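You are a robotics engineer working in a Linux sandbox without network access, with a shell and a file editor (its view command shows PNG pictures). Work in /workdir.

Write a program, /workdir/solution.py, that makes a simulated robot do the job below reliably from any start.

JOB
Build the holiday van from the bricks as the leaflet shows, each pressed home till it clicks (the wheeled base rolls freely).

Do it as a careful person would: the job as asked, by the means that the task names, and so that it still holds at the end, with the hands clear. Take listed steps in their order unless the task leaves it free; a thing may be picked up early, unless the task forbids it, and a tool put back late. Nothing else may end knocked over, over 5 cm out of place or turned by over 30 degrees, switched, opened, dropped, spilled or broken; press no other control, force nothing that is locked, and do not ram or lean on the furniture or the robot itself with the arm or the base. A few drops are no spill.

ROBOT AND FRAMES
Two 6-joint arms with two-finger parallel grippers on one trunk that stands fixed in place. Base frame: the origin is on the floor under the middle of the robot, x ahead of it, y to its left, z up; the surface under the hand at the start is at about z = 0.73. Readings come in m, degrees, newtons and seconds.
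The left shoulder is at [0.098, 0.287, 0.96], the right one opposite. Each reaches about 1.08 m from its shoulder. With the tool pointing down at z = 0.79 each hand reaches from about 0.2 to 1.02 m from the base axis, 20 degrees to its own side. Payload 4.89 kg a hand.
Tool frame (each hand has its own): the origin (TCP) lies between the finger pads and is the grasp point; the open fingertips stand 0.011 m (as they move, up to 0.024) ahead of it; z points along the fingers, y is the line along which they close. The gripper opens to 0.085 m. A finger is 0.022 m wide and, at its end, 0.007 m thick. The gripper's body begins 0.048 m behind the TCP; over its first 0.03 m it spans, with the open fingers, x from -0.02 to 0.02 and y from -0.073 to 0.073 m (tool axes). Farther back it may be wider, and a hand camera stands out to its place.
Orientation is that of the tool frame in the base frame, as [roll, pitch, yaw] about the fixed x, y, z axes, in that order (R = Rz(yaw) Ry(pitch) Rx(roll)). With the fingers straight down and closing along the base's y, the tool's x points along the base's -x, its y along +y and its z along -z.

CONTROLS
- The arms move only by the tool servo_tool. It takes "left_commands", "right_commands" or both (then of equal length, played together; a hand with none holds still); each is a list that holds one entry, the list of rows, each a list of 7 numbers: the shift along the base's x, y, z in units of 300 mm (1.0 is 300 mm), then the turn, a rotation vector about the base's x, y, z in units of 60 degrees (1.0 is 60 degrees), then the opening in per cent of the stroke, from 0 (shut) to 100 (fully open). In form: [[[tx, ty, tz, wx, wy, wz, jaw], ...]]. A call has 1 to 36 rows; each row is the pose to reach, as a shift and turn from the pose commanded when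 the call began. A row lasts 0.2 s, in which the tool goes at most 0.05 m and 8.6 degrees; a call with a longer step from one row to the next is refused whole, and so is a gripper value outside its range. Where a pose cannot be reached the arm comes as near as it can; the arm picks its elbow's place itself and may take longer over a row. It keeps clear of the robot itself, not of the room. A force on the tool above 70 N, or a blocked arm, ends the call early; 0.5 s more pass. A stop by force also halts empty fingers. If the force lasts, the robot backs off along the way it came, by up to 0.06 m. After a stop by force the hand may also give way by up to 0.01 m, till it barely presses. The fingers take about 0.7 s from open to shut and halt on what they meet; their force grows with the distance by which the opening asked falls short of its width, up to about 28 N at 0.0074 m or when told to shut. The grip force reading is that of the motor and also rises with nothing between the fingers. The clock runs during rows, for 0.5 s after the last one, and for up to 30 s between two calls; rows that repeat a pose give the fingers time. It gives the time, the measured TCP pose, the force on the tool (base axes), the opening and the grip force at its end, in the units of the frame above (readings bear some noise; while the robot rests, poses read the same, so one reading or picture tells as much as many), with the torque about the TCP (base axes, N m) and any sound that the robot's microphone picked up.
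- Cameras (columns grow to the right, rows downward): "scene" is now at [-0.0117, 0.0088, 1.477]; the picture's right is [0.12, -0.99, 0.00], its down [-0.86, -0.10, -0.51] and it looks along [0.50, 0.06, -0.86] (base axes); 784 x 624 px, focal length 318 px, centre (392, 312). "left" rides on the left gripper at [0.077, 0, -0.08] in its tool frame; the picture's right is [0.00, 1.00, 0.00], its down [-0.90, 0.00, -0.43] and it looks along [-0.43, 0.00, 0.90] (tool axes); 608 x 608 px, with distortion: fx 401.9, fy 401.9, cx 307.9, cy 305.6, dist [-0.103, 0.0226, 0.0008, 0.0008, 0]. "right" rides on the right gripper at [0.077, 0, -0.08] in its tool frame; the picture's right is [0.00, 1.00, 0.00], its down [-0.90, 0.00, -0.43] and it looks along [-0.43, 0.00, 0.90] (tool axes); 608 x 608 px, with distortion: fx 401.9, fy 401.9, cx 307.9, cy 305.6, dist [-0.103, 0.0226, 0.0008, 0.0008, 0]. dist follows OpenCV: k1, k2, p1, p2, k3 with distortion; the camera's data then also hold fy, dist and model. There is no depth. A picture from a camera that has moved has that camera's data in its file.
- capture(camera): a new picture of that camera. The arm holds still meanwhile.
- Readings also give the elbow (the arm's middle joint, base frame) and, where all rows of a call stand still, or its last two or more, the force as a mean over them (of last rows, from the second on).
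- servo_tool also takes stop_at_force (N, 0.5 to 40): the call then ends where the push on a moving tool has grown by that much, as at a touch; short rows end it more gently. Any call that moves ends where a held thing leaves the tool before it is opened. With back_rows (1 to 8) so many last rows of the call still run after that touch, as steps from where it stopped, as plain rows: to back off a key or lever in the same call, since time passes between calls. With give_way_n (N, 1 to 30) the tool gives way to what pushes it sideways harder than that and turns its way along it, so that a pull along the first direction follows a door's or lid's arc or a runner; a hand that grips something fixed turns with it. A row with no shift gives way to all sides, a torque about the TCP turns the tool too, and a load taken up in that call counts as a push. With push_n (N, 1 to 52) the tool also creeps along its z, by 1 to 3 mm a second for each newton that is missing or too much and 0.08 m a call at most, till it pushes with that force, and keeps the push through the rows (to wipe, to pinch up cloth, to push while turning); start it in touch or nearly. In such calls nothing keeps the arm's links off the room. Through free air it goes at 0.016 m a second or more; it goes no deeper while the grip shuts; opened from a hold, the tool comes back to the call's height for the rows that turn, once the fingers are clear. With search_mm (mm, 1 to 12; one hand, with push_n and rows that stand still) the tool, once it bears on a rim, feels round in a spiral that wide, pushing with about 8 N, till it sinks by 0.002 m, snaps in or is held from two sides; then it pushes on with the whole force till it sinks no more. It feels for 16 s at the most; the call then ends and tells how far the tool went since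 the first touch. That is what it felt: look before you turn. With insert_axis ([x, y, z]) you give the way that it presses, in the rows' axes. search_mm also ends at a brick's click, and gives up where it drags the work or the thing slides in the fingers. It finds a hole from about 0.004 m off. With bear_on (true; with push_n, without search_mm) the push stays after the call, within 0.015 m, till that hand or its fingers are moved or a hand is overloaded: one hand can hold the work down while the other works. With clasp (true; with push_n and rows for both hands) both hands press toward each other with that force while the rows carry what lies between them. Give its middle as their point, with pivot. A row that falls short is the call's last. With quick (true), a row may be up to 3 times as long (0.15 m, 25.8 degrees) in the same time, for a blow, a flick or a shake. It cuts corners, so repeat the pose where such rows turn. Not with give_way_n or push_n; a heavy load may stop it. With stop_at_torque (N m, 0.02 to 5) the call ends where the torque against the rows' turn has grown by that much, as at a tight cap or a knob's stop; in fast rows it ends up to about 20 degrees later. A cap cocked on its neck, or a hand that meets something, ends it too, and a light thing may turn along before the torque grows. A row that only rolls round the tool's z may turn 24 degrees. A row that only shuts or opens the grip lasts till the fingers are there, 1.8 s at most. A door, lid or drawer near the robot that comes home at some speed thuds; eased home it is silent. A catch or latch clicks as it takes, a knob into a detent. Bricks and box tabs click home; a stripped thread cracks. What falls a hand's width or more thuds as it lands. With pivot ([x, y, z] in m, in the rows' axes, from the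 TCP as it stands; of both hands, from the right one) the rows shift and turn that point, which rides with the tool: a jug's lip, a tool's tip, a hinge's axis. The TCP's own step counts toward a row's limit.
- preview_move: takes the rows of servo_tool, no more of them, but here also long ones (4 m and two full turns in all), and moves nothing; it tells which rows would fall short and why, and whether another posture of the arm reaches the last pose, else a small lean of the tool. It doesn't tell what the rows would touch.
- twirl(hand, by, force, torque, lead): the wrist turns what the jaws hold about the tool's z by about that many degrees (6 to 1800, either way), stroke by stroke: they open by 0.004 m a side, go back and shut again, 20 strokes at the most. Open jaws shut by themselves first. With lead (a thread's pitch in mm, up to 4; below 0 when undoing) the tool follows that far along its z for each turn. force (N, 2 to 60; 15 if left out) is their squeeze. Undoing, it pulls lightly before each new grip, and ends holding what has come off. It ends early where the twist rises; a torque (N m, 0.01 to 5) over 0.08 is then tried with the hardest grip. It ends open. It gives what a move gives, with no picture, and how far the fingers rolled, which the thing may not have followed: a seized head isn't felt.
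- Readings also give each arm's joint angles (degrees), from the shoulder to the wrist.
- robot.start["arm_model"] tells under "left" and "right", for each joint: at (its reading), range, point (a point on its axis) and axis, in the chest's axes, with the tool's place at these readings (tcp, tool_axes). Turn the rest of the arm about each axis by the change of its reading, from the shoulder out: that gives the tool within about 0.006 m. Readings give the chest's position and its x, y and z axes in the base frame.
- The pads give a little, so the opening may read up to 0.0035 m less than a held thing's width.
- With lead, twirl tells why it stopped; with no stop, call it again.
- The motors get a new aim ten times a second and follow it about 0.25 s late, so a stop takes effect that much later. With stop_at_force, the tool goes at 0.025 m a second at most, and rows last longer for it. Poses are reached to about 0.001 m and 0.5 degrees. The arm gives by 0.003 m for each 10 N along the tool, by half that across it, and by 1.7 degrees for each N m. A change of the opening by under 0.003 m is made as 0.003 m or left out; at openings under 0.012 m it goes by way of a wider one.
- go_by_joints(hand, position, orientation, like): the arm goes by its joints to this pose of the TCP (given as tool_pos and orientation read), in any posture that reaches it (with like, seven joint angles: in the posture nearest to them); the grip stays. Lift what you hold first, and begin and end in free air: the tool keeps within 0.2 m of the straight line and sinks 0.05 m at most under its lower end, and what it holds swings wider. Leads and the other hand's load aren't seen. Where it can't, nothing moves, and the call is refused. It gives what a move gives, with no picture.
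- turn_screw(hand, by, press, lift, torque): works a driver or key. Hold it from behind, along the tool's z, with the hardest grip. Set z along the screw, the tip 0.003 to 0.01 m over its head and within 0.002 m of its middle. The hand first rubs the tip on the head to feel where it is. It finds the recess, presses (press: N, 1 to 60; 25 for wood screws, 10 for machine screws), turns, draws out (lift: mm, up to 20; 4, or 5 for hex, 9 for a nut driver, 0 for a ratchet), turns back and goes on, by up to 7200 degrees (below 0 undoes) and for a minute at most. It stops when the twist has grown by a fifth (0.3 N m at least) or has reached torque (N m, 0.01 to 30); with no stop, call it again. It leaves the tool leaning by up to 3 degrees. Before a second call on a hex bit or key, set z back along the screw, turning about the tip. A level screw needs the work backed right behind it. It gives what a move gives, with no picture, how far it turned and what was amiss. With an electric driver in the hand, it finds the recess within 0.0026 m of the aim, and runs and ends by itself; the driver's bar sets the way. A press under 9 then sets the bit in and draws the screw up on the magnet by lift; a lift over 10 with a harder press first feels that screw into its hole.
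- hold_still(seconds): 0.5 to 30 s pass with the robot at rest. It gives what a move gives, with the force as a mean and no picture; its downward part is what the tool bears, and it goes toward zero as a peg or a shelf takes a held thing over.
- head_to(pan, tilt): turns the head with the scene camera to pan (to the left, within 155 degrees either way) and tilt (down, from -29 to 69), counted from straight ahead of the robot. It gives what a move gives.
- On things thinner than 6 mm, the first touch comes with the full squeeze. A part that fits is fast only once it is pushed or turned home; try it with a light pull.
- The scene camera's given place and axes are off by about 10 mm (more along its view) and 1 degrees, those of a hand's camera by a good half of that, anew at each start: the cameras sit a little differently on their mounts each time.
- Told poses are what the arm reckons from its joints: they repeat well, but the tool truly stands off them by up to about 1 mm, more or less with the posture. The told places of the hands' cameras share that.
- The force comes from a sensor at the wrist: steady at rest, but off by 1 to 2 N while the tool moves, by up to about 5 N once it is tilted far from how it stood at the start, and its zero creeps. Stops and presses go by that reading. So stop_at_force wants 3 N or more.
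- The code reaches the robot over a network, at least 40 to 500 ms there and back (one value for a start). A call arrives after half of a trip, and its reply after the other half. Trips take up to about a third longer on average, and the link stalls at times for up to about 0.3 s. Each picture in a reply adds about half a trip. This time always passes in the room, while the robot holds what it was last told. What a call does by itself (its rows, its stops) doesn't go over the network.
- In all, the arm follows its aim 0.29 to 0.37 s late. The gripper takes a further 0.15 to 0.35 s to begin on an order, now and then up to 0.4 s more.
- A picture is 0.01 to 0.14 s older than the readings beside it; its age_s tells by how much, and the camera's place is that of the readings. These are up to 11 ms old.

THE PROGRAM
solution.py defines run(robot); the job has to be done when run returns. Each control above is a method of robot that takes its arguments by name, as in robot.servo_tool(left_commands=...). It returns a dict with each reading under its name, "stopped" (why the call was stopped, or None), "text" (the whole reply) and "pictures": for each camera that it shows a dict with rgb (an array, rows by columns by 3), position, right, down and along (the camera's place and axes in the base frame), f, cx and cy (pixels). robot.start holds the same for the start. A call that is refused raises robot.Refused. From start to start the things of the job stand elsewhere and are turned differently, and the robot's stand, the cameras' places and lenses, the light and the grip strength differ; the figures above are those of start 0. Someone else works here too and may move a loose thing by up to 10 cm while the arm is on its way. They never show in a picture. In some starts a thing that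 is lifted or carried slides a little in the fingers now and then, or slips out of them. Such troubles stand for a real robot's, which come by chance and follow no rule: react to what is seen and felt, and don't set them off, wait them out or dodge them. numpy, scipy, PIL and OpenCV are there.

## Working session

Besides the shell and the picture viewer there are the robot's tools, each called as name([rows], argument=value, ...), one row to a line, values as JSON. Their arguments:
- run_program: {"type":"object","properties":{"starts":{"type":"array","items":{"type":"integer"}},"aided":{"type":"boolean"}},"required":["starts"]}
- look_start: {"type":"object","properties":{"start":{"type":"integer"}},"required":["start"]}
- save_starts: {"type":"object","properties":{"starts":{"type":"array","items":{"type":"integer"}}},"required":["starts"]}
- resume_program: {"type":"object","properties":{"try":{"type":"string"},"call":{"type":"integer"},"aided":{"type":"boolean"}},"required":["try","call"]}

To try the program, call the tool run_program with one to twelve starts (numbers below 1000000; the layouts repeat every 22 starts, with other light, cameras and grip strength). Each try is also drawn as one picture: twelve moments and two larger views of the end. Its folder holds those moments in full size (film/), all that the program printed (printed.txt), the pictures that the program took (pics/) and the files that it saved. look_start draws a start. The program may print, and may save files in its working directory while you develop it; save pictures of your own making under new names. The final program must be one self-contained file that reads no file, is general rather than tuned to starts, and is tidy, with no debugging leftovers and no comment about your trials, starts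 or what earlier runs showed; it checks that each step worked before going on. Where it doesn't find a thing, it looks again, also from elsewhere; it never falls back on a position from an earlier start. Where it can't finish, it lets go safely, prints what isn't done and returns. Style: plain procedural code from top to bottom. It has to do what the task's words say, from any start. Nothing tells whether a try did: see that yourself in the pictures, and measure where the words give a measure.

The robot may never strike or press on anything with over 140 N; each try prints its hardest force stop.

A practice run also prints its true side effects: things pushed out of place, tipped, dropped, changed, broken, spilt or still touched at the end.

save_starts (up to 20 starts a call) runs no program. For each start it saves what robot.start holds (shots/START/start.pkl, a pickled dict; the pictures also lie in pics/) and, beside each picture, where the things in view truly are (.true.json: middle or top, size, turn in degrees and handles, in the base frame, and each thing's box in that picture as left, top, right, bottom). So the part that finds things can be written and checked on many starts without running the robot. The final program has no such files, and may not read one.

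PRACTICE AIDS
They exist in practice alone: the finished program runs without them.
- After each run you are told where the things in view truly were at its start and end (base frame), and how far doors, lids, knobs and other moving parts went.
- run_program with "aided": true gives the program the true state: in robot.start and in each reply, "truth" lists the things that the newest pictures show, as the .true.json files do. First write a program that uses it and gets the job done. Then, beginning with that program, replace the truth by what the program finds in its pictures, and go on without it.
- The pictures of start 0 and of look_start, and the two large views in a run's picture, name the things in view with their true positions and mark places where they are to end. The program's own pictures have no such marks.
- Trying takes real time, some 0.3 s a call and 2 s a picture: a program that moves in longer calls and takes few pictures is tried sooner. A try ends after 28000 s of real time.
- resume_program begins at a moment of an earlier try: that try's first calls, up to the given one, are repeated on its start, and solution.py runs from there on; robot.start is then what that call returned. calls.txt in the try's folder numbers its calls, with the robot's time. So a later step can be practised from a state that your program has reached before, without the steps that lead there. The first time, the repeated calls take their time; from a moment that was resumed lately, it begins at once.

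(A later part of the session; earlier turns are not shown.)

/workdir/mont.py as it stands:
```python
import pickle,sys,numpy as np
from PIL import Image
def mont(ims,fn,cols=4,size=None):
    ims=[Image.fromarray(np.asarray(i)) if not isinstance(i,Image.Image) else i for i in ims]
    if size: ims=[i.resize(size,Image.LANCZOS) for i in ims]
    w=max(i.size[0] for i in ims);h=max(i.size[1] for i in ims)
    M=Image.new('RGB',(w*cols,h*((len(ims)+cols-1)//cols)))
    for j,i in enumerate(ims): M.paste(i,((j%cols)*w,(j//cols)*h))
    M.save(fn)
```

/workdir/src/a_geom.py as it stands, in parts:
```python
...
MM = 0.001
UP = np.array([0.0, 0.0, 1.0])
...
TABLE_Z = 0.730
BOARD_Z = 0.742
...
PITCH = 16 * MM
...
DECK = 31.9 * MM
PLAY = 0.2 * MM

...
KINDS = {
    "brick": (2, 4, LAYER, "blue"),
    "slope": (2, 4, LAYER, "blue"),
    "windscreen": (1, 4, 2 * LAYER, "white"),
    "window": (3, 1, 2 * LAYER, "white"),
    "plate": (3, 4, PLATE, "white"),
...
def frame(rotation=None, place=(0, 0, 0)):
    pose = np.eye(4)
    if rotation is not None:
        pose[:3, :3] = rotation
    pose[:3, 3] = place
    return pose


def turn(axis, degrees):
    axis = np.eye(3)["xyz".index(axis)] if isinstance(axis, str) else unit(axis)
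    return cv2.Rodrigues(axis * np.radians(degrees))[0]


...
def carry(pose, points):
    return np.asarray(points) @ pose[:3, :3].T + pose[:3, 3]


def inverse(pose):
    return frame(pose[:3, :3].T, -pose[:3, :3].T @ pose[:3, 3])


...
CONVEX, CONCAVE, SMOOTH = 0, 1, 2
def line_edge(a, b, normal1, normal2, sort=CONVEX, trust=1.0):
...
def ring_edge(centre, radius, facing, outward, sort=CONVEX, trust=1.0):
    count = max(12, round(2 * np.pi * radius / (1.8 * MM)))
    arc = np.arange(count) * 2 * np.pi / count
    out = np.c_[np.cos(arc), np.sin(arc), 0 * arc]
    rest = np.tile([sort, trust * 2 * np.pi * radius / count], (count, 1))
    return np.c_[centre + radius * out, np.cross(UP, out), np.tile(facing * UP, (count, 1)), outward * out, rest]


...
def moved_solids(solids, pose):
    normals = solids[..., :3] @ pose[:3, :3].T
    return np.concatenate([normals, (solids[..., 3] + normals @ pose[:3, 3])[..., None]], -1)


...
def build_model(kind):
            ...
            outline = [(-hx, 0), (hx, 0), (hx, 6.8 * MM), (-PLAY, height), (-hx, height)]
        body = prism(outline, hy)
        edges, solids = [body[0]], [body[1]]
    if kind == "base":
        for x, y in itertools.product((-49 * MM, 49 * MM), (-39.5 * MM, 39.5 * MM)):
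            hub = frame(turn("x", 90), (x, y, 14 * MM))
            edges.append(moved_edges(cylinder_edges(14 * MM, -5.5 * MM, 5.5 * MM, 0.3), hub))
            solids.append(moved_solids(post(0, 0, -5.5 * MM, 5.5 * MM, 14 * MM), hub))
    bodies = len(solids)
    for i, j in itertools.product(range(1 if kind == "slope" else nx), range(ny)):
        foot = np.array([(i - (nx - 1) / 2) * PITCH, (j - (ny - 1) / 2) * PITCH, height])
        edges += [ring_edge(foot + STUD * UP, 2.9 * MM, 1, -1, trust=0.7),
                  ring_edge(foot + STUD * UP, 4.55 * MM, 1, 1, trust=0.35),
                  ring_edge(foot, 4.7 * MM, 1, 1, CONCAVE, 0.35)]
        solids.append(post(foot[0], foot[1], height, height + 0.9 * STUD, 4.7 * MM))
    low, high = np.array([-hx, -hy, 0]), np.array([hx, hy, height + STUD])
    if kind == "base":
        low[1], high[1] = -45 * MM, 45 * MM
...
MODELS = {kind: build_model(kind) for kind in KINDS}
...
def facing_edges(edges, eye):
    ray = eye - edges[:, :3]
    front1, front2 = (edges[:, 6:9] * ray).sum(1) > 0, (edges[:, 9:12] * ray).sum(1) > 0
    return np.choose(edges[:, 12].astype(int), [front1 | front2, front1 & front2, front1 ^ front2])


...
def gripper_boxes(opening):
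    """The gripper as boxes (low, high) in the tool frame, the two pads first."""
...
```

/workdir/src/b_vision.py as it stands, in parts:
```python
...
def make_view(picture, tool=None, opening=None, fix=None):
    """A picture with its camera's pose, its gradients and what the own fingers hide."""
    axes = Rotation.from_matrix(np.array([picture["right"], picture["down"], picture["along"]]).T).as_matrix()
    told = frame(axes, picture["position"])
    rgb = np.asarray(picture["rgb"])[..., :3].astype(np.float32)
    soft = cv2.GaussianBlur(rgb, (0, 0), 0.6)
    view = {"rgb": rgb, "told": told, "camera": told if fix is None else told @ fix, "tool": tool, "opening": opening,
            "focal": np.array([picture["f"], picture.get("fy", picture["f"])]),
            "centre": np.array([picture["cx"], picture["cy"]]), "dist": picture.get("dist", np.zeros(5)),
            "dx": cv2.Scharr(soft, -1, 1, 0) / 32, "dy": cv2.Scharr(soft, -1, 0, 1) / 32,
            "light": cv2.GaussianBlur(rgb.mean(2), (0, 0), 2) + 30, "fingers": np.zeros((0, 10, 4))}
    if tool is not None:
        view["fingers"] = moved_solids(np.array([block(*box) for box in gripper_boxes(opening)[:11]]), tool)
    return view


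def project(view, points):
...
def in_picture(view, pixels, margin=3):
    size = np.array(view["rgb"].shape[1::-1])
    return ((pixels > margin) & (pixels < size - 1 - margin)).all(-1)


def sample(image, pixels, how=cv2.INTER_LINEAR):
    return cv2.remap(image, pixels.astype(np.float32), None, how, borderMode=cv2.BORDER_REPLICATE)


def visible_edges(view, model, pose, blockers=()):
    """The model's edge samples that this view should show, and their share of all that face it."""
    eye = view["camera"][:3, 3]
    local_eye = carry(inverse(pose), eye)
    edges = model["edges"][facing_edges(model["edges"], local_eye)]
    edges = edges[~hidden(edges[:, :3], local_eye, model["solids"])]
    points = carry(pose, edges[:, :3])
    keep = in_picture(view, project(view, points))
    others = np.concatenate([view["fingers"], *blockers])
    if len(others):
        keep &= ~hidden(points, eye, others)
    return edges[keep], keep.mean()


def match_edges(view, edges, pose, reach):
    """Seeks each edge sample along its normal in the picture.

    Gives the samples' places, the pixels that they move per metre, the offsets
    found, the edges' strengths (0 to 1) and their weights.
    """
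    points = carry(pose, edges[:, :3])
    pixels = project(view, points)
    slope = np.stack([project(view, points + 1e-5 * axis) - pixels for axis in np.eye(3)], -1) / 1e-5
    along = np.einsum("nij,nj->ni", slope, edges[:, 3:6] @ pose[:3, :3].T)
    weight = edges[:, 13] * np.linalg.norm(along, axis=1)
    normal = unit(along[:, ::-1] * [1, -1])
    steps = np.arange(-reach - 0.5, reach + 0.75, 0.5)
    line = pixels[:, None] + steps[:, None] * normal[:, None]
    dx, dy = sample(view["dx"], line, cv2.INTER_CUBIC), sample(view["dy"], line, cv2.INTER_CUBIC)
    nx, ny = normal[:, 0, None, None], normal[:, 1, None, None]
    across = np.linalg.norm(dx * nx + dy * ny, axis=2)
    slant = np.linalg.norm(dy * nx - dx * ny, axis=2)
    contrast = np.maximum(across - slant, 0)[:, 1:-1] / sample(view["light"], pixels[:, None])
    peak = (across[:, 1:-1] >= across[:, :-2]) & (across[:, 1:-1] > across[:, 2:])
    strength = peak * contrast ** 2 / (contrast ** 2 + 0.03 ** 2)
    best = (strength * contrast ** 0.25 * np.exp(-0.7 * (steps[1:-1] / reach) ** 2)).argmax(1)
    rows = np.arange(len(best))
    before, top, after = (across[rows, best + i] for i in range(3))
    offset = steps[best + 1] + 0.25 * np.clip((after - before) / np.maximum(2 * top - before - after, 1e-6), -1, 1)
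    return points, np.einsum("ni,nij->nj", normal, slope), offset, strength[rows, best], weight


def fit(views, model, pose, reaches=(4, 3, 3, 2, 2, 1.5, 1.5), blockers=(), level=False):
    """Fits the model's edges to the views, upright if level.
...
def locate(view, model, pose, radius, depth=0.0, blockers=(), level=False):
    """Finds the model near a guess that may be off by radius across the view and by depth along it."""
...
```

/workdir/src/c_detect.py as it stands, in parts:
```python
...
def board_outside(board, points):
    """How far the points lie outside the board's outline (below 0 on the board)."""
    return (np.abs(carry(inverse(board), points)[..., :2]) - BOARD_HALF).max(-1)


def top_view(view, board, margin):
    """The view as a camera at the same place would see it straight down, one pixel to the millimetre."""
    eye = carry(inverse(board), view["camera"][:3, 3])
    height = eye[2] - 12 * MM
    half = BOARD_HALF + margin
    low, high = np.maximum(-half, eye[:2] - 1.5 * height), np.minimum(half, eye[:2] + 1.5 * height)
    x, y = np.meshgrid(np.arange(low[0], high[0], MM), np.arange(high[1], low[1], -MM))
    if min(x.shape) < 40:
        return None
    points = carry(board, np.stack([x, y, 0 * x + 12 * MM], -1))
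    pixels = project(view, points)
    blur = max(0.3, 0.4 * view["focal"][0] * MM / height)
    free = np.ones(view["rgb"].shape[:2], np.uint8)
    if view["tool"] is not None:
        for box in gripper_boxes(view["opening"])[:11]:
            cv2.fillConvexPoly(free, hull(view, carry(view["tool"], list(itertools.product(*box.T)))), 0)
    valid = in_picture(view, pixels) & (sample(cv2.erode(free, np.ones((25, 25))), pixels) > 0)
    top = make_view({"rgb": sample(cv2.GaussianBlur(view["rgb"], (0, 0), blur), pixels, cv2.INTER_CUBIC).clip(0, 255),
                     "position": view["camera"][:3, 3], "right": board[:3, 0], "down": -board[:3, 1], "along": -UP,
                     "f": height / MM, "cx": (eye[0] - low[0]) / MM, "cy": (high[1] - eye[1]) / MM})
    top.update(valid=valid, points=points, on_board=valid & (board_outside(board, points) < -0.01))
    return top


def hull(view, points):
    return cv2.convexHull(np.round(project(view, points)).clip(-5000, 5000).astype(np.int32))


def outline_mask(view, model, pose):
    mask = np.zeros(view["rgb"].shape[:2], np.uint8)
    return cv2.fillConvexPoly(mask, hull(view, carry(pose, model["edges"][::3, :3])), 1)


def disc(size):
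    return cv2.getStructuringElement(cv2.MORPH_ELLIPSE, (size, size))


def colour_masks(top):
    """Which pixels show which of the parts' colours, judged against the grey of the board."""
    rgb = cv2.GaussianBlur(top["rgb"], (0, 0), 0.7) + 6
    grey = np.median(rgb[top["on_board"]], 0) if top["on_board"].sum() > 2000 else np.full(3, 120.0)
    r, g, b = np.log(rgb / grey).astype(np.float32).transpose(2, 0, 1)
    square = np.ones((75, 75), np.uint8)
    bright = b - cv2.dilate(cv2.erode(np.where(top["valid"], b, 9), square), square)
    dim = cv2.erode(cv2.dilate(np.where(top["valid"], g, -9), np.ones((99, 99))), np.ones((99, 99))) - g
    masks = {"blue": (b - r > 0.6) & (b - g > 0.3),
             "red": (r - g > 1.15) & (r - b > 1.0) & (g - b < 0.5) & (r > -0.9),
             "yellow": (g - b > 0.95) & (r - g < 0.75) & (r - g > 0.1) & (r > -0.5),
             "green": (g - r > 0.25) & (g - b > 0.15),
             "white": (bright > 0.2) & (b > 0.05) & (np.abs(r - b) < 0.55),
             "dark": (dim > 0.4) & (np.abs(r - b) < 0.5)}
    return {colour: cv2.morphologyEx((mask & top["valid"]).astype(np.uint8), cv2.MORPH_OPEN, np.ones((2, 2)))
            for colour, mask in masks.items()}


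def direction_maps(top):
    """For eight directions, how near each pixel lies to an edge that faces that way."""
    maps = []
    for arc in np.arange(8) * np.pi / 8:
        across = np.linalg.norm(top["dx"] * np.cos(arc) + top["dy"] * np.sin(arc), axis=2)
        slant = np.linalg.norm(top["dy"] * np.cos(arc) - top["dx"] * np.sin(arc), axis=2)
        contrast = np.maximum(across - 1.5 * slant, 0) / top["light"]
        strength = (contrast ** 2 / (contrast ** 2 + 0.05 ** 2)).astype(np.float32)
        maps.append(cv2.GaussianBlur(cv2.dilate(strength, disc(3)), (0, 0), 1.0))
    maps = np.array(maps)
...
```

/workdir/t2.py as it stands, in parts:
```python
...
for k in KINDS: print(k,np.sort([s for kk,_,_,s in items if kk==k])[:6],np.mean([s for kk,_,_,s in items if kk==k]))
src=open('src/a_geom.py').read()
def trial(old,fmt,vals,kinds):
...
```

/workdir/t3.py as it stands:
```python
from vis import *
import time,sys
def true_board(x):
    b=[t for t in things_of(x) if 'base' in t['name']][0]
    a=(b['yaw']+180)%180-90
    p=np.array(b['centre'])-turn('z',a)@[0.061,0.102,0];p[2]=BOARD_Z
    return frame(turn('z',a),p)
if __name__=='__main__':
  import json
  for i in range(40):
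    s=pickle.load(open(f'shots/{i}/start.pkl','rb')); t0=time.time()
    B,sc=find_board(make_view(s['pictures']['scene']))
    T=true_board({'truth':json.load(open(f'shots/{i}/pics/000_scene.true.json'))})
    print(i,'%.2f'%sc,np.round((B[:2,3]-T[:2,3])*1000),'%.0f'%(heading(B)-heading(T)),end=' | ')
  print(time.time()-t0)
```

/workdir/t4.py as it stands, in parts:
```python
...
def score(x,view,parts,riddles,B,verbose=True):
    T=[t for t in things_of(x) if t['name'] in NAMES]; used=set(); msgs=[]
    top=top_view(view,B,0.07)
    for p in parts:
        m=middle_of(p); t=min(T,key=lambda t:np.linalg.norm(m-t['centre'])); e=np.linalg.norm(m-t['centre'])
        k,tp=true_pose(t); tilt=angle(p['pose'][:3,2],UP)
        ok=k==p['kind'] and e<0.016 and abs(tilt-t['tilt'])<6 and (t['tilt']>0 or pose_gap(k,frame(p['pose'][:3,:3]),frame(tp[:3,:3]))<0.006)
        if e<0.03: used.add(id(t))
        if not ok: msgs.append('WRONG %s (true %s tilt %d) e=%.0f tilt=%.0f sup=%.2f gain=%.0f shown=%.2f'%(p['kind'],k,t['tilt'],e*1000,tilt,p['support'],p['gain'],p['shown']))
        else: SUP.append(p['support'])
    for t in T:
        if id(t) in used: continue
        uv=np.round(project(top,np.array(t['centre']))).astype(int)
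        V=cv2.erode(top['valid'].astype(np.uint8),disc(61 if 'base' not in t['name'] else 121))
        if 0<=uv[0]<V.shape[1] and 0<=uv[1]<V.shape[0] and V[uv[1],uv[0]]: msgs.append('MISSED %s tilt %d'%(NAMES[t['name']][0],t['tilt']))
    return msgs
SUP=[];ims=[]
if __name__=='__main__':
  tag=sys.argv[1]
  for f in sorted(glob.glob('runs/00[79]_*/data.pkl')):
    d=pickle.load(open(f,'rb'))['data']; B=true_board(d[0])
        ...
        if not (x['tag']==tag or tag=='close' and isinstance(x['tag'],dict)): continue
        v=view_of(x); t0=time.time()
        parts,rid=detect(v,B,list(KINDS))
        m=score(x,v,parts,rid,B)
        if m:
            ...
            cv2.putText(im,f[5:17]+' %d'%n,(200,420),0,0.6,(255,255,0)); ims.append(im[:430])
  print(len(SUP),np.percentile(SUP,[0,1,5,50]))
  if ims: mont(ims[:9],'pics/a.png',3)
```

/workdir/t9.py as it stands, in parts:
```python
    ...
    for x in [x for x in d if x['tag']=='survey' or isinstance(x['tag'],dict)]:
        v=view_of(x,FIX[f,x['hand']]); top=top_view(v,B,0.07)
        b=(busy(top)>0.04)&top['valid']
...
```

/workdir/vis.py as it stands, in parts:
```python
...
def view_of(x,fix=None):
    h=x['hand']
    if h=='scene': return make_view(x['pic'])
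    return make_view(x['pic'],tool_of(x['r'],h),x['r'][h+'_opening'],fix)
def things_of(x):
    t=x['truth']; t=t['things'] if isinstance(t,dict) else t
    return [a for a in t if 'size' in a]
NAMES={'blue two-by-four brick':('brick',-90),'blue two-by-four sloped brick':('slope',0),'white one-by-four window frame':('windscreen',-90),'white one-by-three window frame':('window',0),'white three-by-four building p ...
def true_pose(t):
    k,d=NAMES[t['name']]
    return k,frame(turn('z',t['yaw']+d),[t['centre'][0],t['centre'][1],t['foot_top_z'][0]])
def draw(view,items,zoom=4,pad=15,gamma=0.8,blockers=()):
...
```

View /workdir/pics/a.png

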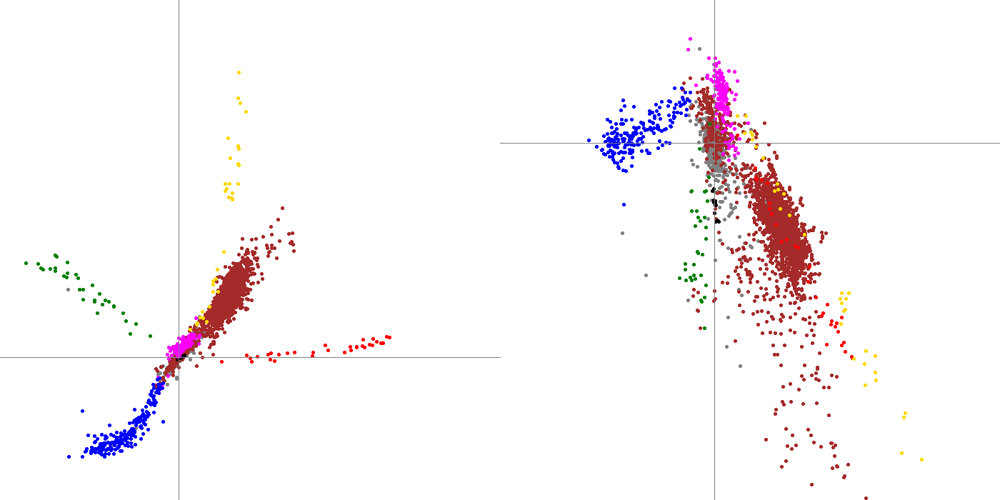

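```bash
cd /workdir; python3 - <<'E'
s=open('src/b_vision.py').read()
s=s.replace('''"fingers": np.zeros((0, 10, 4))}''','''"fingers": np.zeros((0, 10, 4)),
            "valid": np.ones(rgb.shape[:2], np.uint8)}''')
s=s.replace('''    keep = in_picture(view, project(view, points))
''','''    pixels = project(view, points)
    keep = in_picture(view, pixels) & (sample(view["valid"], pixels[None])[0] > 0)
''')
open('src/b_vision.py','w').write(s)
s=open('src/c_detect.py').read()
a=s.index('def top_view')
s=s[:a]+'''def hull(view, points):
    return cv2.convexHull(np.round(project(view, points)).clip(-5000, 5000).astype(np.int32))


def disc(size):
    return cv2.getStructuringElement(cv2.MORPH_ELLIPSE, (size, size))


def grown(mask, size):
    return cv2.dilate(mask.astype(np.uint8), disc(size)) > 0


def outline_mask(view, model, pose):
    mask = np.zeros(view["rgb"].shape[:2], np.uint8)
    return cv2.fillConvexPoly(mask, hull(view, carry(pose, model["edges"][::3, :3])), 1) > 0


def top_view(view, board, margin):
    """The view as a camera at the same place would see it straight down, one pixel to the millimetre."""
    eye = carry(inverse(board), view["camera"][:3, 3])
    height = eye[2] - 12 * MM
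    half = BOARD_HALF + margin + 0.03
    low, high = np.maximum(-half, eye[:2] - 1.3 * height), np.minimum(half, eye[:2] + 1.3 * height)
    x, y = np.meshgrid(np.arange(low[0], high[0], MM), np.arange(high[1], low[1], -MM))
    if min(x.shape) < 40:
        return None
    points = carry(board, np.stack([x, y, 0 * x + 12 * MM], -1))
    pixels = project(view, points)
    blur = max(0.3, 0.4 * view["focal"][0] * MM / height)
    fingers = np.zeros(view["rgb"].shape[:2], np.uint8)
    for box in gripper_boxes(view["opening"])[:11]:
        cv2.fillConvexPoly(fingers, hull(view, carry(view["tool"], list(itertools.product(*box.T)))), 1)
    valid = in_picture(view, pixels) & (sample(cv2.dilate(fingers, disc(25)), pixels) == 0)
    top = make_view({"rgb": sample(cv2.GaussianBlur(view["rgb"], (0, 0), blur), pixels, cv2.INTER_CUBIC).clip(0, 255),
                     "position": view["camera"][:3, 3], "right": board[:3, 0], "down": -board[:3, 1], "along": -UP,
                     "f": height / MM, "cx": (eye[0] - low[0]) / MM, "cy": (high[1] - eye[1]) / MM})
    top.update(valid=valid.astype(np.uint8), points=points, outside=board_outside(board, points), board=board)
    return top


def busy_mask(top):
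    """Where edges of several directions meet, as on the parts and not on the board."""
    xx, xy, yy = (cv2.GaussianBlur((top[a] * top[b]).sum(2) / top["light"] ** 2, (0, 0), 4)
                  for a, b in (("dx", "dx"), ("dx", "dy"), ("dy", "dy")))
    corners = np.sqrt(np.maximum((xx + yy) / 2 - np.hypot((xx - yy) / 2, xy), 0))
    return (corners > 0.038) & ~grown(top["valid"] == 0, 7)


def tints(top, busy):
    """The log of each pixel's colour over that of the bare board nearby."""
    rgb = np.log(cv2.GaussianBlur(top["rgb"], (0, 0), 0.7) + 6)
    bare = (top["valid"] > 0) & (top["outside"] < -0.015) & ~grown(busy, 25)
    grey = np.median(rgb[bare] if bare.sum() > 500 else rgb[top["valid"] > 0], 0)
    spread = np.dstack([rgb * bare[..., None], bare]).astype(np.float32)
    spread = cv2.blur(cv2.blur(spread, (61, 61)), (61, 61))
    return rgb - (spread[..., :3] + 0.1 * grey) / (spread[..., 3:] + 0.1)


def has_colour(tint, colour):
    """Whether a tint may be that colour; glare makes all of them pale."""
    r, g, b = np.moveaxis(tint, -1, 0)
    return {"blue": (b - r > 0.2) & (b - g > 0.1) & (b > -0.9),
            "green": (g - r > 0.15) & (g - b > 0.1),
            "red": (r - g > 0.25) & (g - b < 0.35 * (r - g)),
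            "yellow": (r - g > 0) & (g - b > 0.1 + 0.6 * (r - g)) & (r > -0.5),
            "white": (np.abs(r - g) < 0.25) & (g - b > -0.25) & (g - b < 0.4) & (g > -0.3),
            "dark": (np.abs(r - b) < 0.3) & (g < -0.1)}[colour]


def direction_maps(top):
    """For eight directions, how near each pixel lies to an edge that faces that way."""
    xx, xy, yy = ((top[a] * top[b]).sum(2) for a, b in (("dx", "dx"), ("dx", "dy"), ("dy", "dy")))
    maps = []
    for arc in np.arange(8) * np.pi / 8:
        swing = (xx - yy) / 2 * np.cos(2 * arc) + xy * np.sin(2 * arc)
        across, slant = (np.sqrt(np.maximum((xx + yy) / 2 + sign * swing, 0)) for sign in (1, -1))
        contrast = np.maximum(across - 1.5 * slant, 0) / top["light"]
        strength = (contrast ** 2 / (contrast ** 2 + 0.05 ** 2)).astype(np.float32)
        maps.append(cv2.GaussianBlur(cv2.dilate(strength, disc(3)), (0, 0), 1.0))
    maps = np.array(maps)
    maps = top["valid"] * (maps - 0.4 * maps.mean(0) - 0.15)
    return np.pad(maps, ((0, 0), (120, 120), (120, 120))).astype(np.float32)


def resting_turns(kind, effort, axes):
    """How a part may lie: upright; with more effort leaning about one of the axes, on a side or on its head."""
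    nx, ny, _, _ = KINDS[kind]
    period = 360 if kind == "slope" else 90 if nx == ny else 180
    step = 3 if kind == "base" else 7.5 if effort else 5
    upright = [turn("z", yaw) for yaw in np.arange(0, period, step)]
    if not effort:
        return np.array(upright)
    sides = [turn("y", -90), turn("x", 90), turn("x", 180)]
    if kind == "slope":
        sides += [turn("y", 90), turn("y", 142), turn("x", -90)]
    lying = [turn("z", yaw) @ side for side in sides for yaw in np.arange(0, 360, step)]
    if effort == 1:
        return np.array(lying + [turn(axis, lean) @ one for axis in axes for lean in (14, 24, 34) for one in upright])
    ways = [turn("z", way)[:, 0] for way in range(0, 360, 45)]
    return np.array([turn(axis, lean) @ one for axis in ways for lean in (18, 36) for one in upright] +
                    [turn(axis, 24) @ one for axis in axes for one in lying])


def template_poses(top, maps, kind, spots, effort, count):
    """The likeliest poses of a part whose middle shows at one of the spots (pixels)."""
    model, board, eye = MODELS[kind], top["board"], top["camera"][:3, 3]
    anchor = spots[np.linalg.norm(spots - spots.mean(0), axis=1).argmin()]
    local = carry(inverse(board), top["points"][anchor[1], anchor[0]])[:2]
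    rims = [np.sign(local[i]) * np.cross(UP, board[:3, i]) for i in (0, 1) if abs(local[i]) > BOARD_HALF[i] - 0.06]
    turns = resting_turns(kind, effort, rims)
    heights = BOARD_Z - ((model["corners"] - model["middle"]) @ turns[:, 2].T).min(0)
    heights -= 6 * MM * bool(rims) * (1 + (np.abs(turns[:, 2]).max(1) < 0.99))

    def on_ray(spot, z):
        ray = top["points"][spot[1], spot[0]] - eye
        return eye + np.multiply.outer((z - eye[2]) / ray[2], ray)

    edges = model["edges"][np.random.default_rng(0).permutation(len(model["edges"]))]
    samples = 300 if kind == "base" else 150
    starts = (spots[:, 1] + 120) * maps.shape[2] + spots[:, 0] + 120
    scores = []
    for rotation, middle in zip(turns, on_ray(anchor, heights)):
        shown = edges[facing_edges(edges, (eye - middle) @ rotation + model["middle"])]
        part = shown[:samples]
        points = (part[:, :3] - model["middle"]) @ rotation.T + middle
        pixels, ahead = project(top, np.array([points, points + MM * part[:, 3:6] @ rotation.T]))
        along = ahead - pixels
        way = np.round(np.arctan2(along[:, 0], -along[:, 1]) / (np.pi / 8)).astype(int) % 8
        offset = np.round(pixels - anchor).astype(int).clip(-119, 119)
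        index = (way * maps.shape[1] + offset[:, 1]) * maps.shape[2] + offset[:, 0]
        weight = part[:, 13] / MM * np.linalg.norm(along, axis=1) * len(shown) / len(part)
        scores.append(weight.astype(np.float32) @ maps.take(index[:, None] + starts))
    poses = []
    for best in np.argsort(-np.max(scores, 1)):
        middle = on_ray(spots[scores[best].argmax()], heights[best])
        pose = frame(turns[best], middle - turns[best] @ model["middle"])
        if all(pose_gap(kind, pose, other) > 8 * MM for other in poses):
            poses.append(pose)
        if len(poses) == count:
            break
    return poses


def symmetries(kind):
    nx, ny, _, _ = KINDS[kind]
    return [frame(turn("z", yaw)) for yaw in range(0, 360, 360 if kind == "slope" else 90 if nx == ny else 180)]


def pose_gap(kind, a, b):
    """How far the corners of a part move between two poses, at the least."""
    corners = MODELS[kind]["corners"]
    return min(np.linalg.norm(carry(a @ same, corners) - carry(b, corners), axis=1).max() for same in symmetries(kind))


def middle_of(part):
    return carry(part["pose"], MODELS[part["kind"]]["middle"])


def lowest(kind, pose):
    return carry(pose, MODELS[kind]["edges"][:, :3])[:, 2].min()


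def rated(result, kind, top, tint, level):
    """Rates a fit by the edges that it explains, provided that its colour and height are right."""
    inside = outline_mask(top, MODELS[kind], result["pose"]) & (top["valid"] > 0)
    height = lowest(kind, result["pose"])
    sound = (inside.any() and has_colour(np.median(tint[inside], 0), KINDS[kind][3]) and
             TABLE_Z - 18 * MM < height < BOARD_Z + 22 * MM)
    rating = result["gain"] * (1.06 if level else 1.0) * (0.4 + result["support"])
    return dict(result, kind=kind, level=level, rating=rating if sound else -np.inf)


def explain(view, top, maps, tint, kinds, spots, efforts, blockers):
    """The part that best explains a patch of the top view."""
    best = {"rating": -np.inf, "support": 0.0}
    for effort in efforts:
        level = effort == 0
        guesses = [rated(fit([top], MODELS[kind], pose, (4, 3, 2, 1.5), blockers, level), kind, top, tint, level)
                   for kind in kinds for pose in template_poses(top, maps, kind, spots, effort, 2 if level else 5)]
        guesses.sort(key=lambda guess: -guess["rating"])
        for guess in guesses[:2 if level else 3]:
            if guess["rating"] > max(0, 0.7 * guesses[0]["rating"]):
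                result = locate(view, MODELS[guess["kind"]], guess["pose"], 1.2 * MM, 6 * MM, blockers, level)
                best = max(best, rated(result, guess["kind"], top, tint, level), key=lambda r: r["rating"])
        if best["support"] > (0.74 if level else 0.66):
            break
    return best


def detect(view, board, kinds, margin=0.06, known=(), near=None, radius=0.15):
    """The parts of the given kinds that the view shows, and the places of patches that fit none.

    known lists (model, pose) of what is already accounted for.
    """
    top = top_view(view, board, margin)
    if top is None or top["valid"].sum() < 2000:
        return [], []
    busy, maps = busy_mask(top), direction_maps(top)
    tint = tints(top, busy)
    todo = (top["outside"] < margin) & (top["valid"] > 0)
    if near is not None:
        todo &= np.linalg.norm((top["points"] - near)[..., :2], axis=2) < radius
    cut = grown(np.pad(top["valid"][1:-1, 1:-1], 1) == 0, 11)
    blockers = []
    for model, pose in known:
        todo &= ~grown(outline_mask(top, model, pose), 19)
        blockers.append(moved_solids(model["solids"][:model["bodies"]], pose))
    parts, riddles = [], []
    for colours in (["dark"], ["blue"], ["green"], ["red"], ["white", "yellow"]):
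        choice = [kind for kind in kinds if KINDS[kind][3] in colours]
        left = np.any([has_colour(tint, colour) for colour in colours], 0)
        left &= busy if colours[0] in ("dark", "white") else grown(busy, 15)
        left = cv2.morphologyEx(left.astype(np.uint8), cv2.MORPH_OPEN, np.ones((3, 3))) > 0
        for _ in range(12 if choice else 0):
            _, labels = cv2.connectedComponents(grown(left & todo, 13).astype(np.uint8))
            sizes = np.bincount(labels[left & todo], minlength=2)
            if sizes.max() < (2000 if choice == ["base"] else 130):
                break
            patch = labels == sizes.argmax()
            filled = cv2.fillConvexPoly(np.zeros_like(top["valid"]), cv2.convexHull(cv2.findNonZero(np.uint8(patch))), 1)
            spots = np.argwhere((todo & (filled > 0))[::2, ::2])[:, ::-1] * 2
            whole = not (patch & cut).any() and choice != ["base"]
            best = explain(view, top, maps, tint, choice, spots, (0, 1, 2) if whole else (0,), blockers)
            if best["rating"] > 40 and best["support"] > 0.58:
                model = MODELS[best["kind"]]
                inside = outline_mask(top, model, best["pose"])
                todo &= ~grown(inside, 5)
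                left &= ~grown(inside, 19)
                busy &= ~grown(inside, 19)
                blockers.append(moved_solids(model["solids"][:model["bodies"]], best["pose"]))
                parts.append(best)
            else:
                left &= ~patch
                if whole:
                    riddles.append(top["points"][patch].mean(0))
    return parts, riddles
'''
open('src/c_detect.py','w').write(s)
s=open('t4.py').read()
s=s.replace("v=view_of(x);","v=view_of(x,FIX[f,x['hand']]);").replace("SUP=[];ims=[]","SUP=[];ims=[];FIX=pickle.load(open('fix.pkl','rb'));TT=[]")
s=s.replace("m=score(x,v,parts,rid,B)","TT.append(time.time()-t0); m=score(x,v,parts,rid,B)").replace("print(len(SUP),","print('time',np.percentile(TT,[50,90,100]),len(SUP),")
s=s.replace("for f in sorted(glob.glob('runs/00[79]_*/data.pkl')):","for f in sorted(glob.glob('runs/00[79]_*/data.pkl'))[int(sys.argv[2]):int(sys.argv[3])]:")
s=s.replace("        if not ok:","        if not ok and p['shown']>0.85:").replace("        else: SUP","        elif ok: SUP")
s=s.replace("'pics/a.png',3","'pics/a%s.png'%sys.argv[2],3")
open('t4.py','w').write(s)
E
export OMP_NUM_THREADS=1 OPENBLAS_NUM_THREADS=1
(timeout 550 python3 t4.py survey 0 5 > o1.txt 2>&1 &  timeout 550 python3 t4.py survey 5 10 > o2.txt 2>&1; wait); cat o1.txt o2.txt
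```

```text
007_start0/d 1 9 1 8.6s ['WRONG slope (true brick tilt 0) e=14 tilt=170 sup=0.91 gain=177 shown=1.00', 'WRONG slope (true brick tilt 90) e=1 tilt=89 sup=0.84 gain=152 shown=1.00']
009_start1/d 1 8 3 9.9s ['WRONG window (true window tilt 0) e=13 tilt=111 sup=0.75 gain=137 shown=1.00']
009_start1/d 2 10 3 13.3s ['WRONG yellow (true yellow tilt 0) e=6 tilt=175 sup=0.88 gain=116 shown=1.00', 'WRONG plate (true plate tilt 0) e=5 tilt=178 sup=0.93 gain=169 shown=1.00']
009_start1/d 15 6 0 5.2s ['WRONG green (true green tilt 0) e=11 tilt=178 sup=0.68 gain=61 shown=1.00', 'WRONG window (true windscreen tilt 0) e=9 tilt=16 sup=0.74 gain=174 shown=1.00']
009_start1/d 16 8 1 9.5s ['WRONG windscreen (true windscreen tilt 0) e=1 tilt=174 sup=0.91 gain=195 shown=1.00']
009_start13/ 16 7 3 9.3s ['WRONG windscreen (true slope tilt 0) e=179 tilt=162 sup=0.65 gain=128 shown=1.00']
009_start13/ 17 9 4 8.6s ['WRONG red (true green tilt 0) e=172 tilt=88 sup=0.65 gain=75 shown=1.00']
009_start18/ 1 7 1 10.9s ['WRONG yellow (true yellow tilt 0) e=6 tilt=176 sup=0.90 gain=119 shown=1.00']
009_start18/ 2 8 2 11.3s ['WRONG window (true window tilt 0) e=3 tilt=15 sup=0.81 gain=165 shown=1.00']
009_start18/ 15 6 2 11.3s ['MISSED slope tilt 0']
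009_start18/ 16 8 1 11.9s ['WRONG window (true window tilt 0) e=16 tilt=22 sup=0.78 gain=145 shown=1.00', 'WRONG windscreen (true windscreen tilt 0) e=4 tilt=175 sup=0.92 gain=207 shown=1.00']
time [ 8.3  10.99 13.05] 143 [0.59 0.6  0.62 0.73]
009_start19/ 1 9 1 9.0s ['WRONG windscreen (true yellow tilt 0) e=172 tilt=159 sup=0.62 gain=116 shown=1.00']
009_start19/ 2 11 2 9.4s ['WRONG window (true window tilt 0) e=4 tilt=178 sup=0.84 gain=150 shown=1.00']
009_start19/ 16 9 1 5.7s ['WRONG red (true red tilt 0) e=8 tilt=178 sup=0.89 gain=119 shown=1.00']
009_start21/ 1 9 0 9.2s ['WRONG window (true window tilt 0) e=7 tilt=16 sup=0.64 gain=126 shown=1.00', 'WRONG windscreen (true windscreen tilt 0) e=4 tilt=17 sup=0.79 gain=212 shown=1.00']
009_start24/ 1 10 0 5.7s ['WRONG window (true base tilt 0) e=184 tilt=163 sup=0.61 gain=94 shown=1.00']
009_start24/ 2 12 1 8.5s ['WRONG window (true window tilt 0) e=2 tilt=176 sup=0.89 gain=148 shown=1.00', 'WRONG window (true base tilt 0) e=180 tilt=174 sup=0.68 gain=116 shown=1.00']
009_start24/ 16 4 3 10.2s ['WRONG red (true red tilt 25) e=9 tilt=153 sup=0.77 gain=96 shown=1.00', 'MISSED green tilt 0']
009_start39/ 1 8 2 13.3s ['WRONG slope (true brick tilt 0) e=6 tilt=172 sup=0.88 gain=147 shown=1.00', 'WRONG windscreen (true windscreen tilt 0) e=5 tilt=17 sup=0.77 gain=203 shown=1.00', 'WRONG window (true window tilt 0) e=21 tilt=163 sup=0.76 gain=124 shown=1.00', 'WRONG window (true window tilt 0) e=2 tilt=179 sup=0.86 gain=156 shown=1.00', 'WRONG window (true plate tilt 0) e=211 tilt=133 sup=0.73 gain=105 shown=1.00']
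009_start39/ 2 10 3 19.5s ['WRONG window (true base tilt 0) e=46 tilt=33 sup=0.63 gain=121 shown=1.00', 'WRONG window (true window tilt 0) e=7 tilt=20 sup=0.63 gain=129 shown=1.00', 'WRONG windscreen (true windscreen tilt 0) e=17 tilt=174 sup=0.84 gain=182 shown=1.00', 'WRONG window (true window tilt 0) e=3 tilt=179 sup=0.68 gain=98 shown=1.00', 'MISSED base tilt 0', 'MISSED plate tilt 0', 'MISSED yellow tilt 23']
009_start39/ 15 7 0 5.0s ['WRONG brick (true brick tilt 0) e=4 tilt=174 sup=0.90 gain=157 shown=1.00']
009_start39/ 16 11 0 10.1s ['WRONG brick (true base tilt 0) e=206 tilt=86 sup=0.60 gain=91 shown=1.00', 'WRONG plate (true plate tilt 0) e=10 tilt=171 sup=0.84 gain=179 shown=1.00']
009_start4/d 1 9 1 8.2s ['WRONG plate (true plate tilt 0) e=13 tilt=170 sup=0.87 gain=190 shown=1.00']
009_start4/d 17 4 1 3.4s ['WRONG brick (true brick tilt 0) e=14 tilt=170 sup=0.94 gain=183 shown=1.00']
time [ 8.32 10.11 19.01] 143 [0.59 0.6  0.61 0.75]
```

```bash
cd /workdir; cat > t10.py <<'E'
from vis import *
FIX=pickle.load(open('fix.pkl','rb'))
ims=[]
for f in sorted(glob.glob('runs/00[79]_*/data.pkl')):
    d=pickle.load(open(f,'rb'))['data']
    for n,x in enumerate(d):
        if isinstance(x['tag'],dict):
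          v=view_of(x,FIX[f,x['hand']])
          for t in things_of(x):
            if t['tilt']>60 and np.linalg.norm(np.array(t['centre'])-v['camera'][:3,3])<0.26:
                u=project(v,np.array(t['centre'])).astype(int)
                if (u>70).all() and (u<530).all():
                    c=v['rgb'][max(0,u[1]-90):u[1]+90,max(0,u[0]-90):u[0]+90]
                    ims.append(cv2.resize((255*(c/255)**0.6).astype(np.uint8),(300,300),interpolation=cv2.INTER_CUBIC)); print(f[5:17],n,t['name'],t['tilt'])
mont(ims,'pics/a.png',5)
E
python3 t10.py
```

```text
007_start0/d 9 blue two-by-four brick 90
007_start0/d 10 blue two-by-four brick 90
009_start1/d 8 blue two-by-four brick 90
009_start1/d 10 blue two-by-four brick 90
009_start13/ 10 white one-by-three window frame 90
009_start13/ 12 white one-by-three window frame 90
009_start13/ 15 white one-by-three window frame 90
009_start19/ 23 blue two-by-four sloped brick 90
009_start19/ 24 blue two-by-four sloped brick 90
```

View /workdir/pics/a.png

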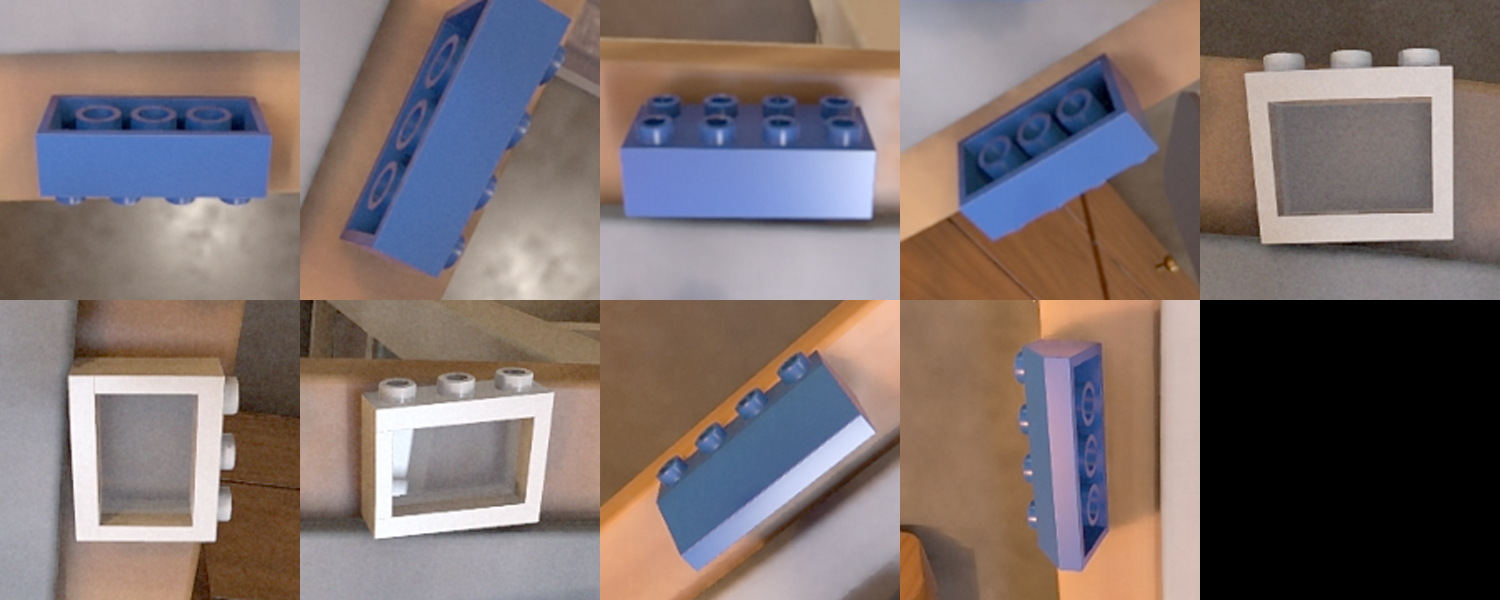

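```bash
cd /workdir; python3 - <<'E'
s=open('src/a_geom.py').read()
s=s.replace('''    bodies = len(solids)
''','''    else:
        rim = np.array([(-1, -1, 0), (1, -1, 0), (1, 1, 0), (-1, 1, 0)]) * (hx - WALL, hy - WALL, 0)
        edges += ([ring_edge(0 * UP, hx - WALL, -1, 0, CONCAVE * 0, 0.6)] if kind == "green" else
                  [line_edge(a, b, -UP, -UP, trust=0.6) for a, b in zip(rim, np.roll(rim, 1, 0))])
        for i, j in itertools.product(range(1, nx), range(1, ny)):
            tube = np.array([i - nx / 2, j - ny / 2, 0]) * PITCH
            edges += [ring_edge(tube, radius, -1, 0, trust=0.6) for radius in (6.5 * MM, 4.7 * MM)]
    bodies = len(solids)
'''.replace("CONCAVE * 0, 0.6","trust=0.6"))
s=s.replace("PLAY = 0.2 * MM","WALL = 2.4 * MM\nPLAY = 0.2 * MM")
open('src/a_geom.py','w').write(s)
s=open('src/c_detect.py').read()
a=s.index('def rated'); b=s.index('def detect')
s=s[:a]+'''def edge_lines(top):
    """The top view's edges as thin lines, by their strength (0 to 1)."""
    dx, dy = (np.int16(1000 * top[axis] / top["light"][..., None]) for axis in ("dx", "dy"))
    contrast = np.sqrt((top["dx"] ** 2 + top["dy"] ** 2).sum(2)) / top["light"]
    return (cv2.Canny(dx, dy, 15, 30, L2gradient=True) > 0) * contrast ** 2 / (contrast ** 2 + 0.06 ** 2)


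def rated(result, kind, top, blockers):
    """Rates a fit by the edges that it explains and those that it leaves over, if colour and height are right."""
    model, pose = MODELS[kind], result["pose"]
    inside = outline_mask(top, model, pose) & (top["valid"] > 0)
    height = lowest(kind, pose)
    if not (result["shown"] and inside.any() and TABLE_Z - 18 * MM < height < BOARD_Z + 22 * MM and
            has_colour(np.median(top["tint"][inside], 0), KINDS[kind][3])):
        return dict(result, kind=kind, rating=-np.inf)
    drawn = np.zeros_like(top["valid"])
    column, row = np.round(project(top, carry(pose, visible_edges(top, model, pose, blockers)[0][:, :3]))).astype(int).T
    drawn[row, column] = 1
    spare = top["lines"][inside & ~grown(drawn, 5)].sum()
    return dict(result, kind=kind, spare=spare, rating=result["gain"] * (0.3 + result["support"]) - spare)


def explain(view, top, kinds, spots, efforts, blockers):
    """The part that best explains a patch of the top view."""
    best = {"rating": -np.inf, "support": 0.0}
    for effort in efforts:
        level = effort == 0
        guesses = [rated(fit([top], MODELS[kind], pose, (4, 3, 2, 1.5), blockers, level), kind, top, blockers)
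                   for kind in kinds for pose in template_poses(top, kind, spots, effort, 3 if level else 5)]
        guesses.sort(key=lambda guess: -guess["rating"])
        for guess in guesses[:2 if level else 3]:
            if guess["rating"] > max(0, 0.7 * guesses[0]["rating"]):
                result = locate(view, MODELS[guess["kind"]], guess["pose"], 1.2 * MM, 6 * MM, blockers, level)
                result = rated(result, guess["kind"], top, blockers)
                result["rating"] *= (1.0, 0.88, 0.8)[effort]
                best = max(best, result, key=lambda one: one["rating"])
        if best["support"] > 0.7:
            break
    return best


'''+s[b:]
s=s.replace("def template_poses(top, maps, kind,","def template_poses(top, kind,").replace('''    model, board, eye = MODELS[kind], top["board"], top["camera"][:3, 3]''','''    model, board, maps, eye = MODELS[kind], top["board"], top["maps"], top["camera"][:3, 3]''')
s=s.replace('''    busy, maps = busy_mask(top), direction_maps(top)
    tint = tints(top, busy)
''','''    busy = busy_mask(top)
    top.update(tint=tints(top, busy), maps=direction_maps(top), lines=edge_lines(top))
''').replace("has_colour(tint, colour) for","has_colour(top[\"tint\"], colour) for").replace("explain(view, top, maps, tint, choice","explain(view, top, choice")
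open('src/c_detect.py','w').write(s)
s=open('t4.py').read()
s=s.replace("gain=%.0f shown=%.2f'","rat=%.0f spare=%.0f'").replace("p['gain'],p['shown']","p['rating'],p['spare']").replace("SUP.append(p['support'])","SUP.append((p['support'],p['rating'],p['spare'])) if p['shown']>.85 else 0").replace("np.percentile(SUP,[0,1,5,50])","np.percentile(SUP,[0,1,5,50,95,100],axis=0).T")
open('t4.py','w').write(s)
E
cat > rt4.sh <<'E'
export OMP_NUM_THREADS=1 OPENBLAS_NUM_THREADS=1
(timeout 560 python3 t4.py $1 0 5 > o1.txt 2>&1 &  timeout 560 python3 t4.py $1 5 10 > o2.txt 2>&1; wait); cat o1.txt o2.txt
E
bash rt4.sh survey
```

```text
007_start0/d 1 10 0 7.1s ['WRONG plate (true brick tilt 0) e=217 tilt=85 sup=0.71 rat=195 spare=12']
007_start3/d 2 10 1 6.3s ['WRONG plate (true base tilt 0) e=167 tilt=95 sup=0.71 rat=198 spare=7']
007_start3/d 15 7 0 3.6s ['WRONG plate (true brick tilt 0) e=173 tilt=84 sup=0.71 rat=190 spare=12']
007_start3/d 16 8 1 9.3s ['WRONG brick (true brick tilt 0) e=191 tilt=92 sup=0.71 rat=79 spare=102']
009_start1/d 1 10 2 14.7s ['WRONG brick (true window tilt 0) e=41 tilt=84 sup=0.60 rat=69 spare=39', 'WRONG window (true window tilt 0) e=7 tilt=20 sup=0.78 rat=140 spare=1', 'WRONG plate (true window tilt 0) e=25 tilt=82 sup=0.70 rat=156 spare=10', 'WRONG plate (true window tilt 0) e=18 tilt=86 sup=0.70 rat=120 spare=15']
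009_start1/d 2 10 6 21.9s ['WRONG plate (true plate tilt 0) e=25 tilt=78 sup=0.71 rat=176 spare=16', 'WRONG yellow (true base tilt 0) e=212 tilt=86 sup=0.61 rat=51 spare=18', 'MISSED brick tilt 90']
009_start13/ 17 9 4 8.3s ['WRONG brick (true slope tilt 0) e=182 tilt=97 sup=0.75 rat=60 spare=120']
009_start18/ 1 7 1 14.9s ['WRONG yellow (true yellow tilt 0) e=12 tilt=14 sup=0.75 rat=115 spare=0']
009_start18/ 2 8 2 10.0s ['WRONG window (true window tilt 0) e=3 tilt=15 sup=0.81 rat=147 spare=0']
009_start18/ 15 6 2 12.6s ['MISSED slope tilt 0']
time [ 9.09 14.38 21.63] 143 [[  0.59   0.59   0.62   0.72   0.85   0.91]
 [ 57.75  69.62  85.18 189.26 295.38 417.05]
 [  0.     0.     0.     7.65 227.81 384.23]]
009_start19/ 1 9 1 10.7s ['WRONG plate (true brick tilt 0) e=161 tilt=84 sup=0.73 rat=191 spare=7']
009_start21/ 1 9 0 8.5s ['WRONG window (true window tilt 0) e=9 tilt=25 sup=0.69 rat=93 spare=8', 'WRONG windscreen (true windscreen tilt 0) e=4 tilt=17 sup=0.79 rat=184 spare=2']
009_start21/ 16 6 1 3.8s ['WRONG slope (true slope tilt 0) e=21 tilt=81 sup=0.87 rat=246 spare=2']
009_start21/ 17 10 2 8.4s ['WRONG slope (true base tilt 0) e=241 tilt=84 sup=0.71 rat=81 spare=94']
009_start24/ 1 10 0 8.3s ['WRONG plate (true base tilt 0) e=156 tilt=83 sup=0.69 rat=169 spare=20']
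009_start24/ 16 5 2 10.9s ['WRONG plate (true brick tilt 0) e=223 tilt=87 sup=0.73 rat=216 spare=6', 'MISSED green tilt 0']
009_start39/ 1 8 2 15.2s ['WRONG windscreen (true windscreen tilt 0) e=5 tilt=17 sup=0.77 rat=171 spare=3', 'WRONG plate (true plate tilt 0) e=181 tilt=90 sup=0.66 rat=166 spare=8']
009_start39/ 2 9 3 20.2s ['WRONG window (true window tilt 0) e=9 tilt=20 sup=0.76 rat=131 spare=1', 'MISSED base tilt 0', 'MISSED plate tilt 0', 'MISSED yellow tilt 23']
009_start39/ 16 11 1 12.4s ['WRONG brick (true base tilt 0) e=199 tilt=86 sup=0.70 rat=71 spare=109', 'WRONG plate (true plate tilt 0) e=7 tilt=11 sup=0.62 rat=156 spare=1', 'WRONG window (true base tilt 0) e=51 tilt=40 sup=0.63 rat=71 spare=22']
009_start4/d 1 10 0 10.3s ['WRONG plate (true brick tilt 0) e=147 tilt=80 sup=0.68 rat=159 spare=16']
009_start4/d 17 4 1 5.2s ['WRONG brick (true brick tilt 0) e=11 tilt=12 sup=0.82 rat=218 spare=3']
time [ 8.13 12.28 19.76] 142 [[  0.59   0.6    0.61   0.73   0.84   0.9 ]
 [ 65.4   67.1   88.72 188.6  347.43 402.26]
 [  0.     0.     0.29  10.27 233.29 379.69]]
```

```bash
cd /workdir; cat > t11.py <<'E'
from vis import *
from t3 import true_board
import sys
FIX=pickle.load(open('fix.pkl','rb'))
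ims=[]
for spec in sys.argv[1:]:
    st,n,kind=spec.split(':')
    f=glob.glob('runs/00[79]_start%s/data.pkl'%st)[0]; d=pickle.load(open(f,'rb'))['data']; x=d[int(n)]; B=true_board(d[0])
    v=view_of(x,FIX[f,x['hand']]); top=top_view(v,B,0.06); busy=busy_mask(top)
    top.update(tint=tints(top, busy), maps=direction_maps(top), lines=edge_lines(top))
    for t in things_of(x):
        if t['name'] in NAMES and NAMES[t['name']][0]==kind and t['tilt']==0:
            k,p=true_pose(t); r=max((fit([v],MODELS[k],p@s,level=True) for s in [np.eye(4)]),key=lambda r:r['support'])
            if r['shown']<0.8: continue
            r=rated(r,k,top,[]); print(spec,'sup %.2f gain %.0f rat %.0f spare %.0f'%(r['support'],r['gain'],r['rating'],r.get('spare',-1)),(r['pose'][:3,3]-p[:3,3])*1000,np.median(top['tint'][outline_mask(top,MODELS[k],p)],0))
            ims.append(cv2.resize(draw(v,[(MODELS[k],r['pose'])],zoom=4,pad=8),(300,300)))
mont(ims,'pics/a.png',5)
E
python3 t11.py 1:1:window 18:2:window 21:1:windscreen 18:1:yellow 18:15:slope 21:16:slope 24:16:green 39:2:plate 39:2:base 4:17:brick
```

```text
1:1:window sup 0.78 gain 153 rat 156 spare 9 [-0.02 -1.03  1.32] [0.37 0.44 0.49]
1:1:window sup 0.65 gain 130 rat 122 spare 1 [ 0.16 -1.06  0.42] [0.3  0.28 0.19]
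18:2:window sup 0.83 gain 108 rat 114 spare 9 [-0.64  0.86  2.5 ] [0.44 0.39 0.33]
18:2:window sup 0.62 gain 108 rat 99 spare 0 [-1.14  0.77  0.6 ] [0.41 0.38 0.31]
21:1:windscreen sup 0.60 gain 133 rat 119 spare 2 [-0.41  1.18  0.43] [0.37 0.4  0.35]
18:1:yellow sup 0.66 gain 111 rat 107 spare 0 [-1.18  0.43  0.11] [ 0.4   0.18 -0.13]
18:15:slope sup 0.54 gain 112 rat 90 spare 4 [ 0.16 -0.44 -2.81] [-1.24 -0.85 -0.2 ]
21:16:slope sup 0.68 gain 177 rat 173 spare 0 [ 0.79  0.03 -1.17] [-0.74 -0.45  0.07]
24:16:green sup 0.56 gain 63 rat 53 spare 1 [ 0.85  0.4  -7.24] [-0.57 -0.06 -0.35]
39:2:plate sup 0.45 gain 95 rat 64 spare 7 [ -0.08   6.63 -11.69] [0.44 0.41 0.34]
39:2:plate sup 0.61 gain 179 rat 162 spare 0 [-1.85 -0.19  2.46] [0.38 0.38 0.32]
39:2:base sup 0.53 gain 327 rat -21 spare 294 [-0.71 -1.48 -0.46] [-0.38 -0.38 -0.36]
4:17:brick sup 0.65 gain 176 rat 165 spare 1 [ 0.95 -0.34 -2.85] [-0.1   0.03  0.24]
```

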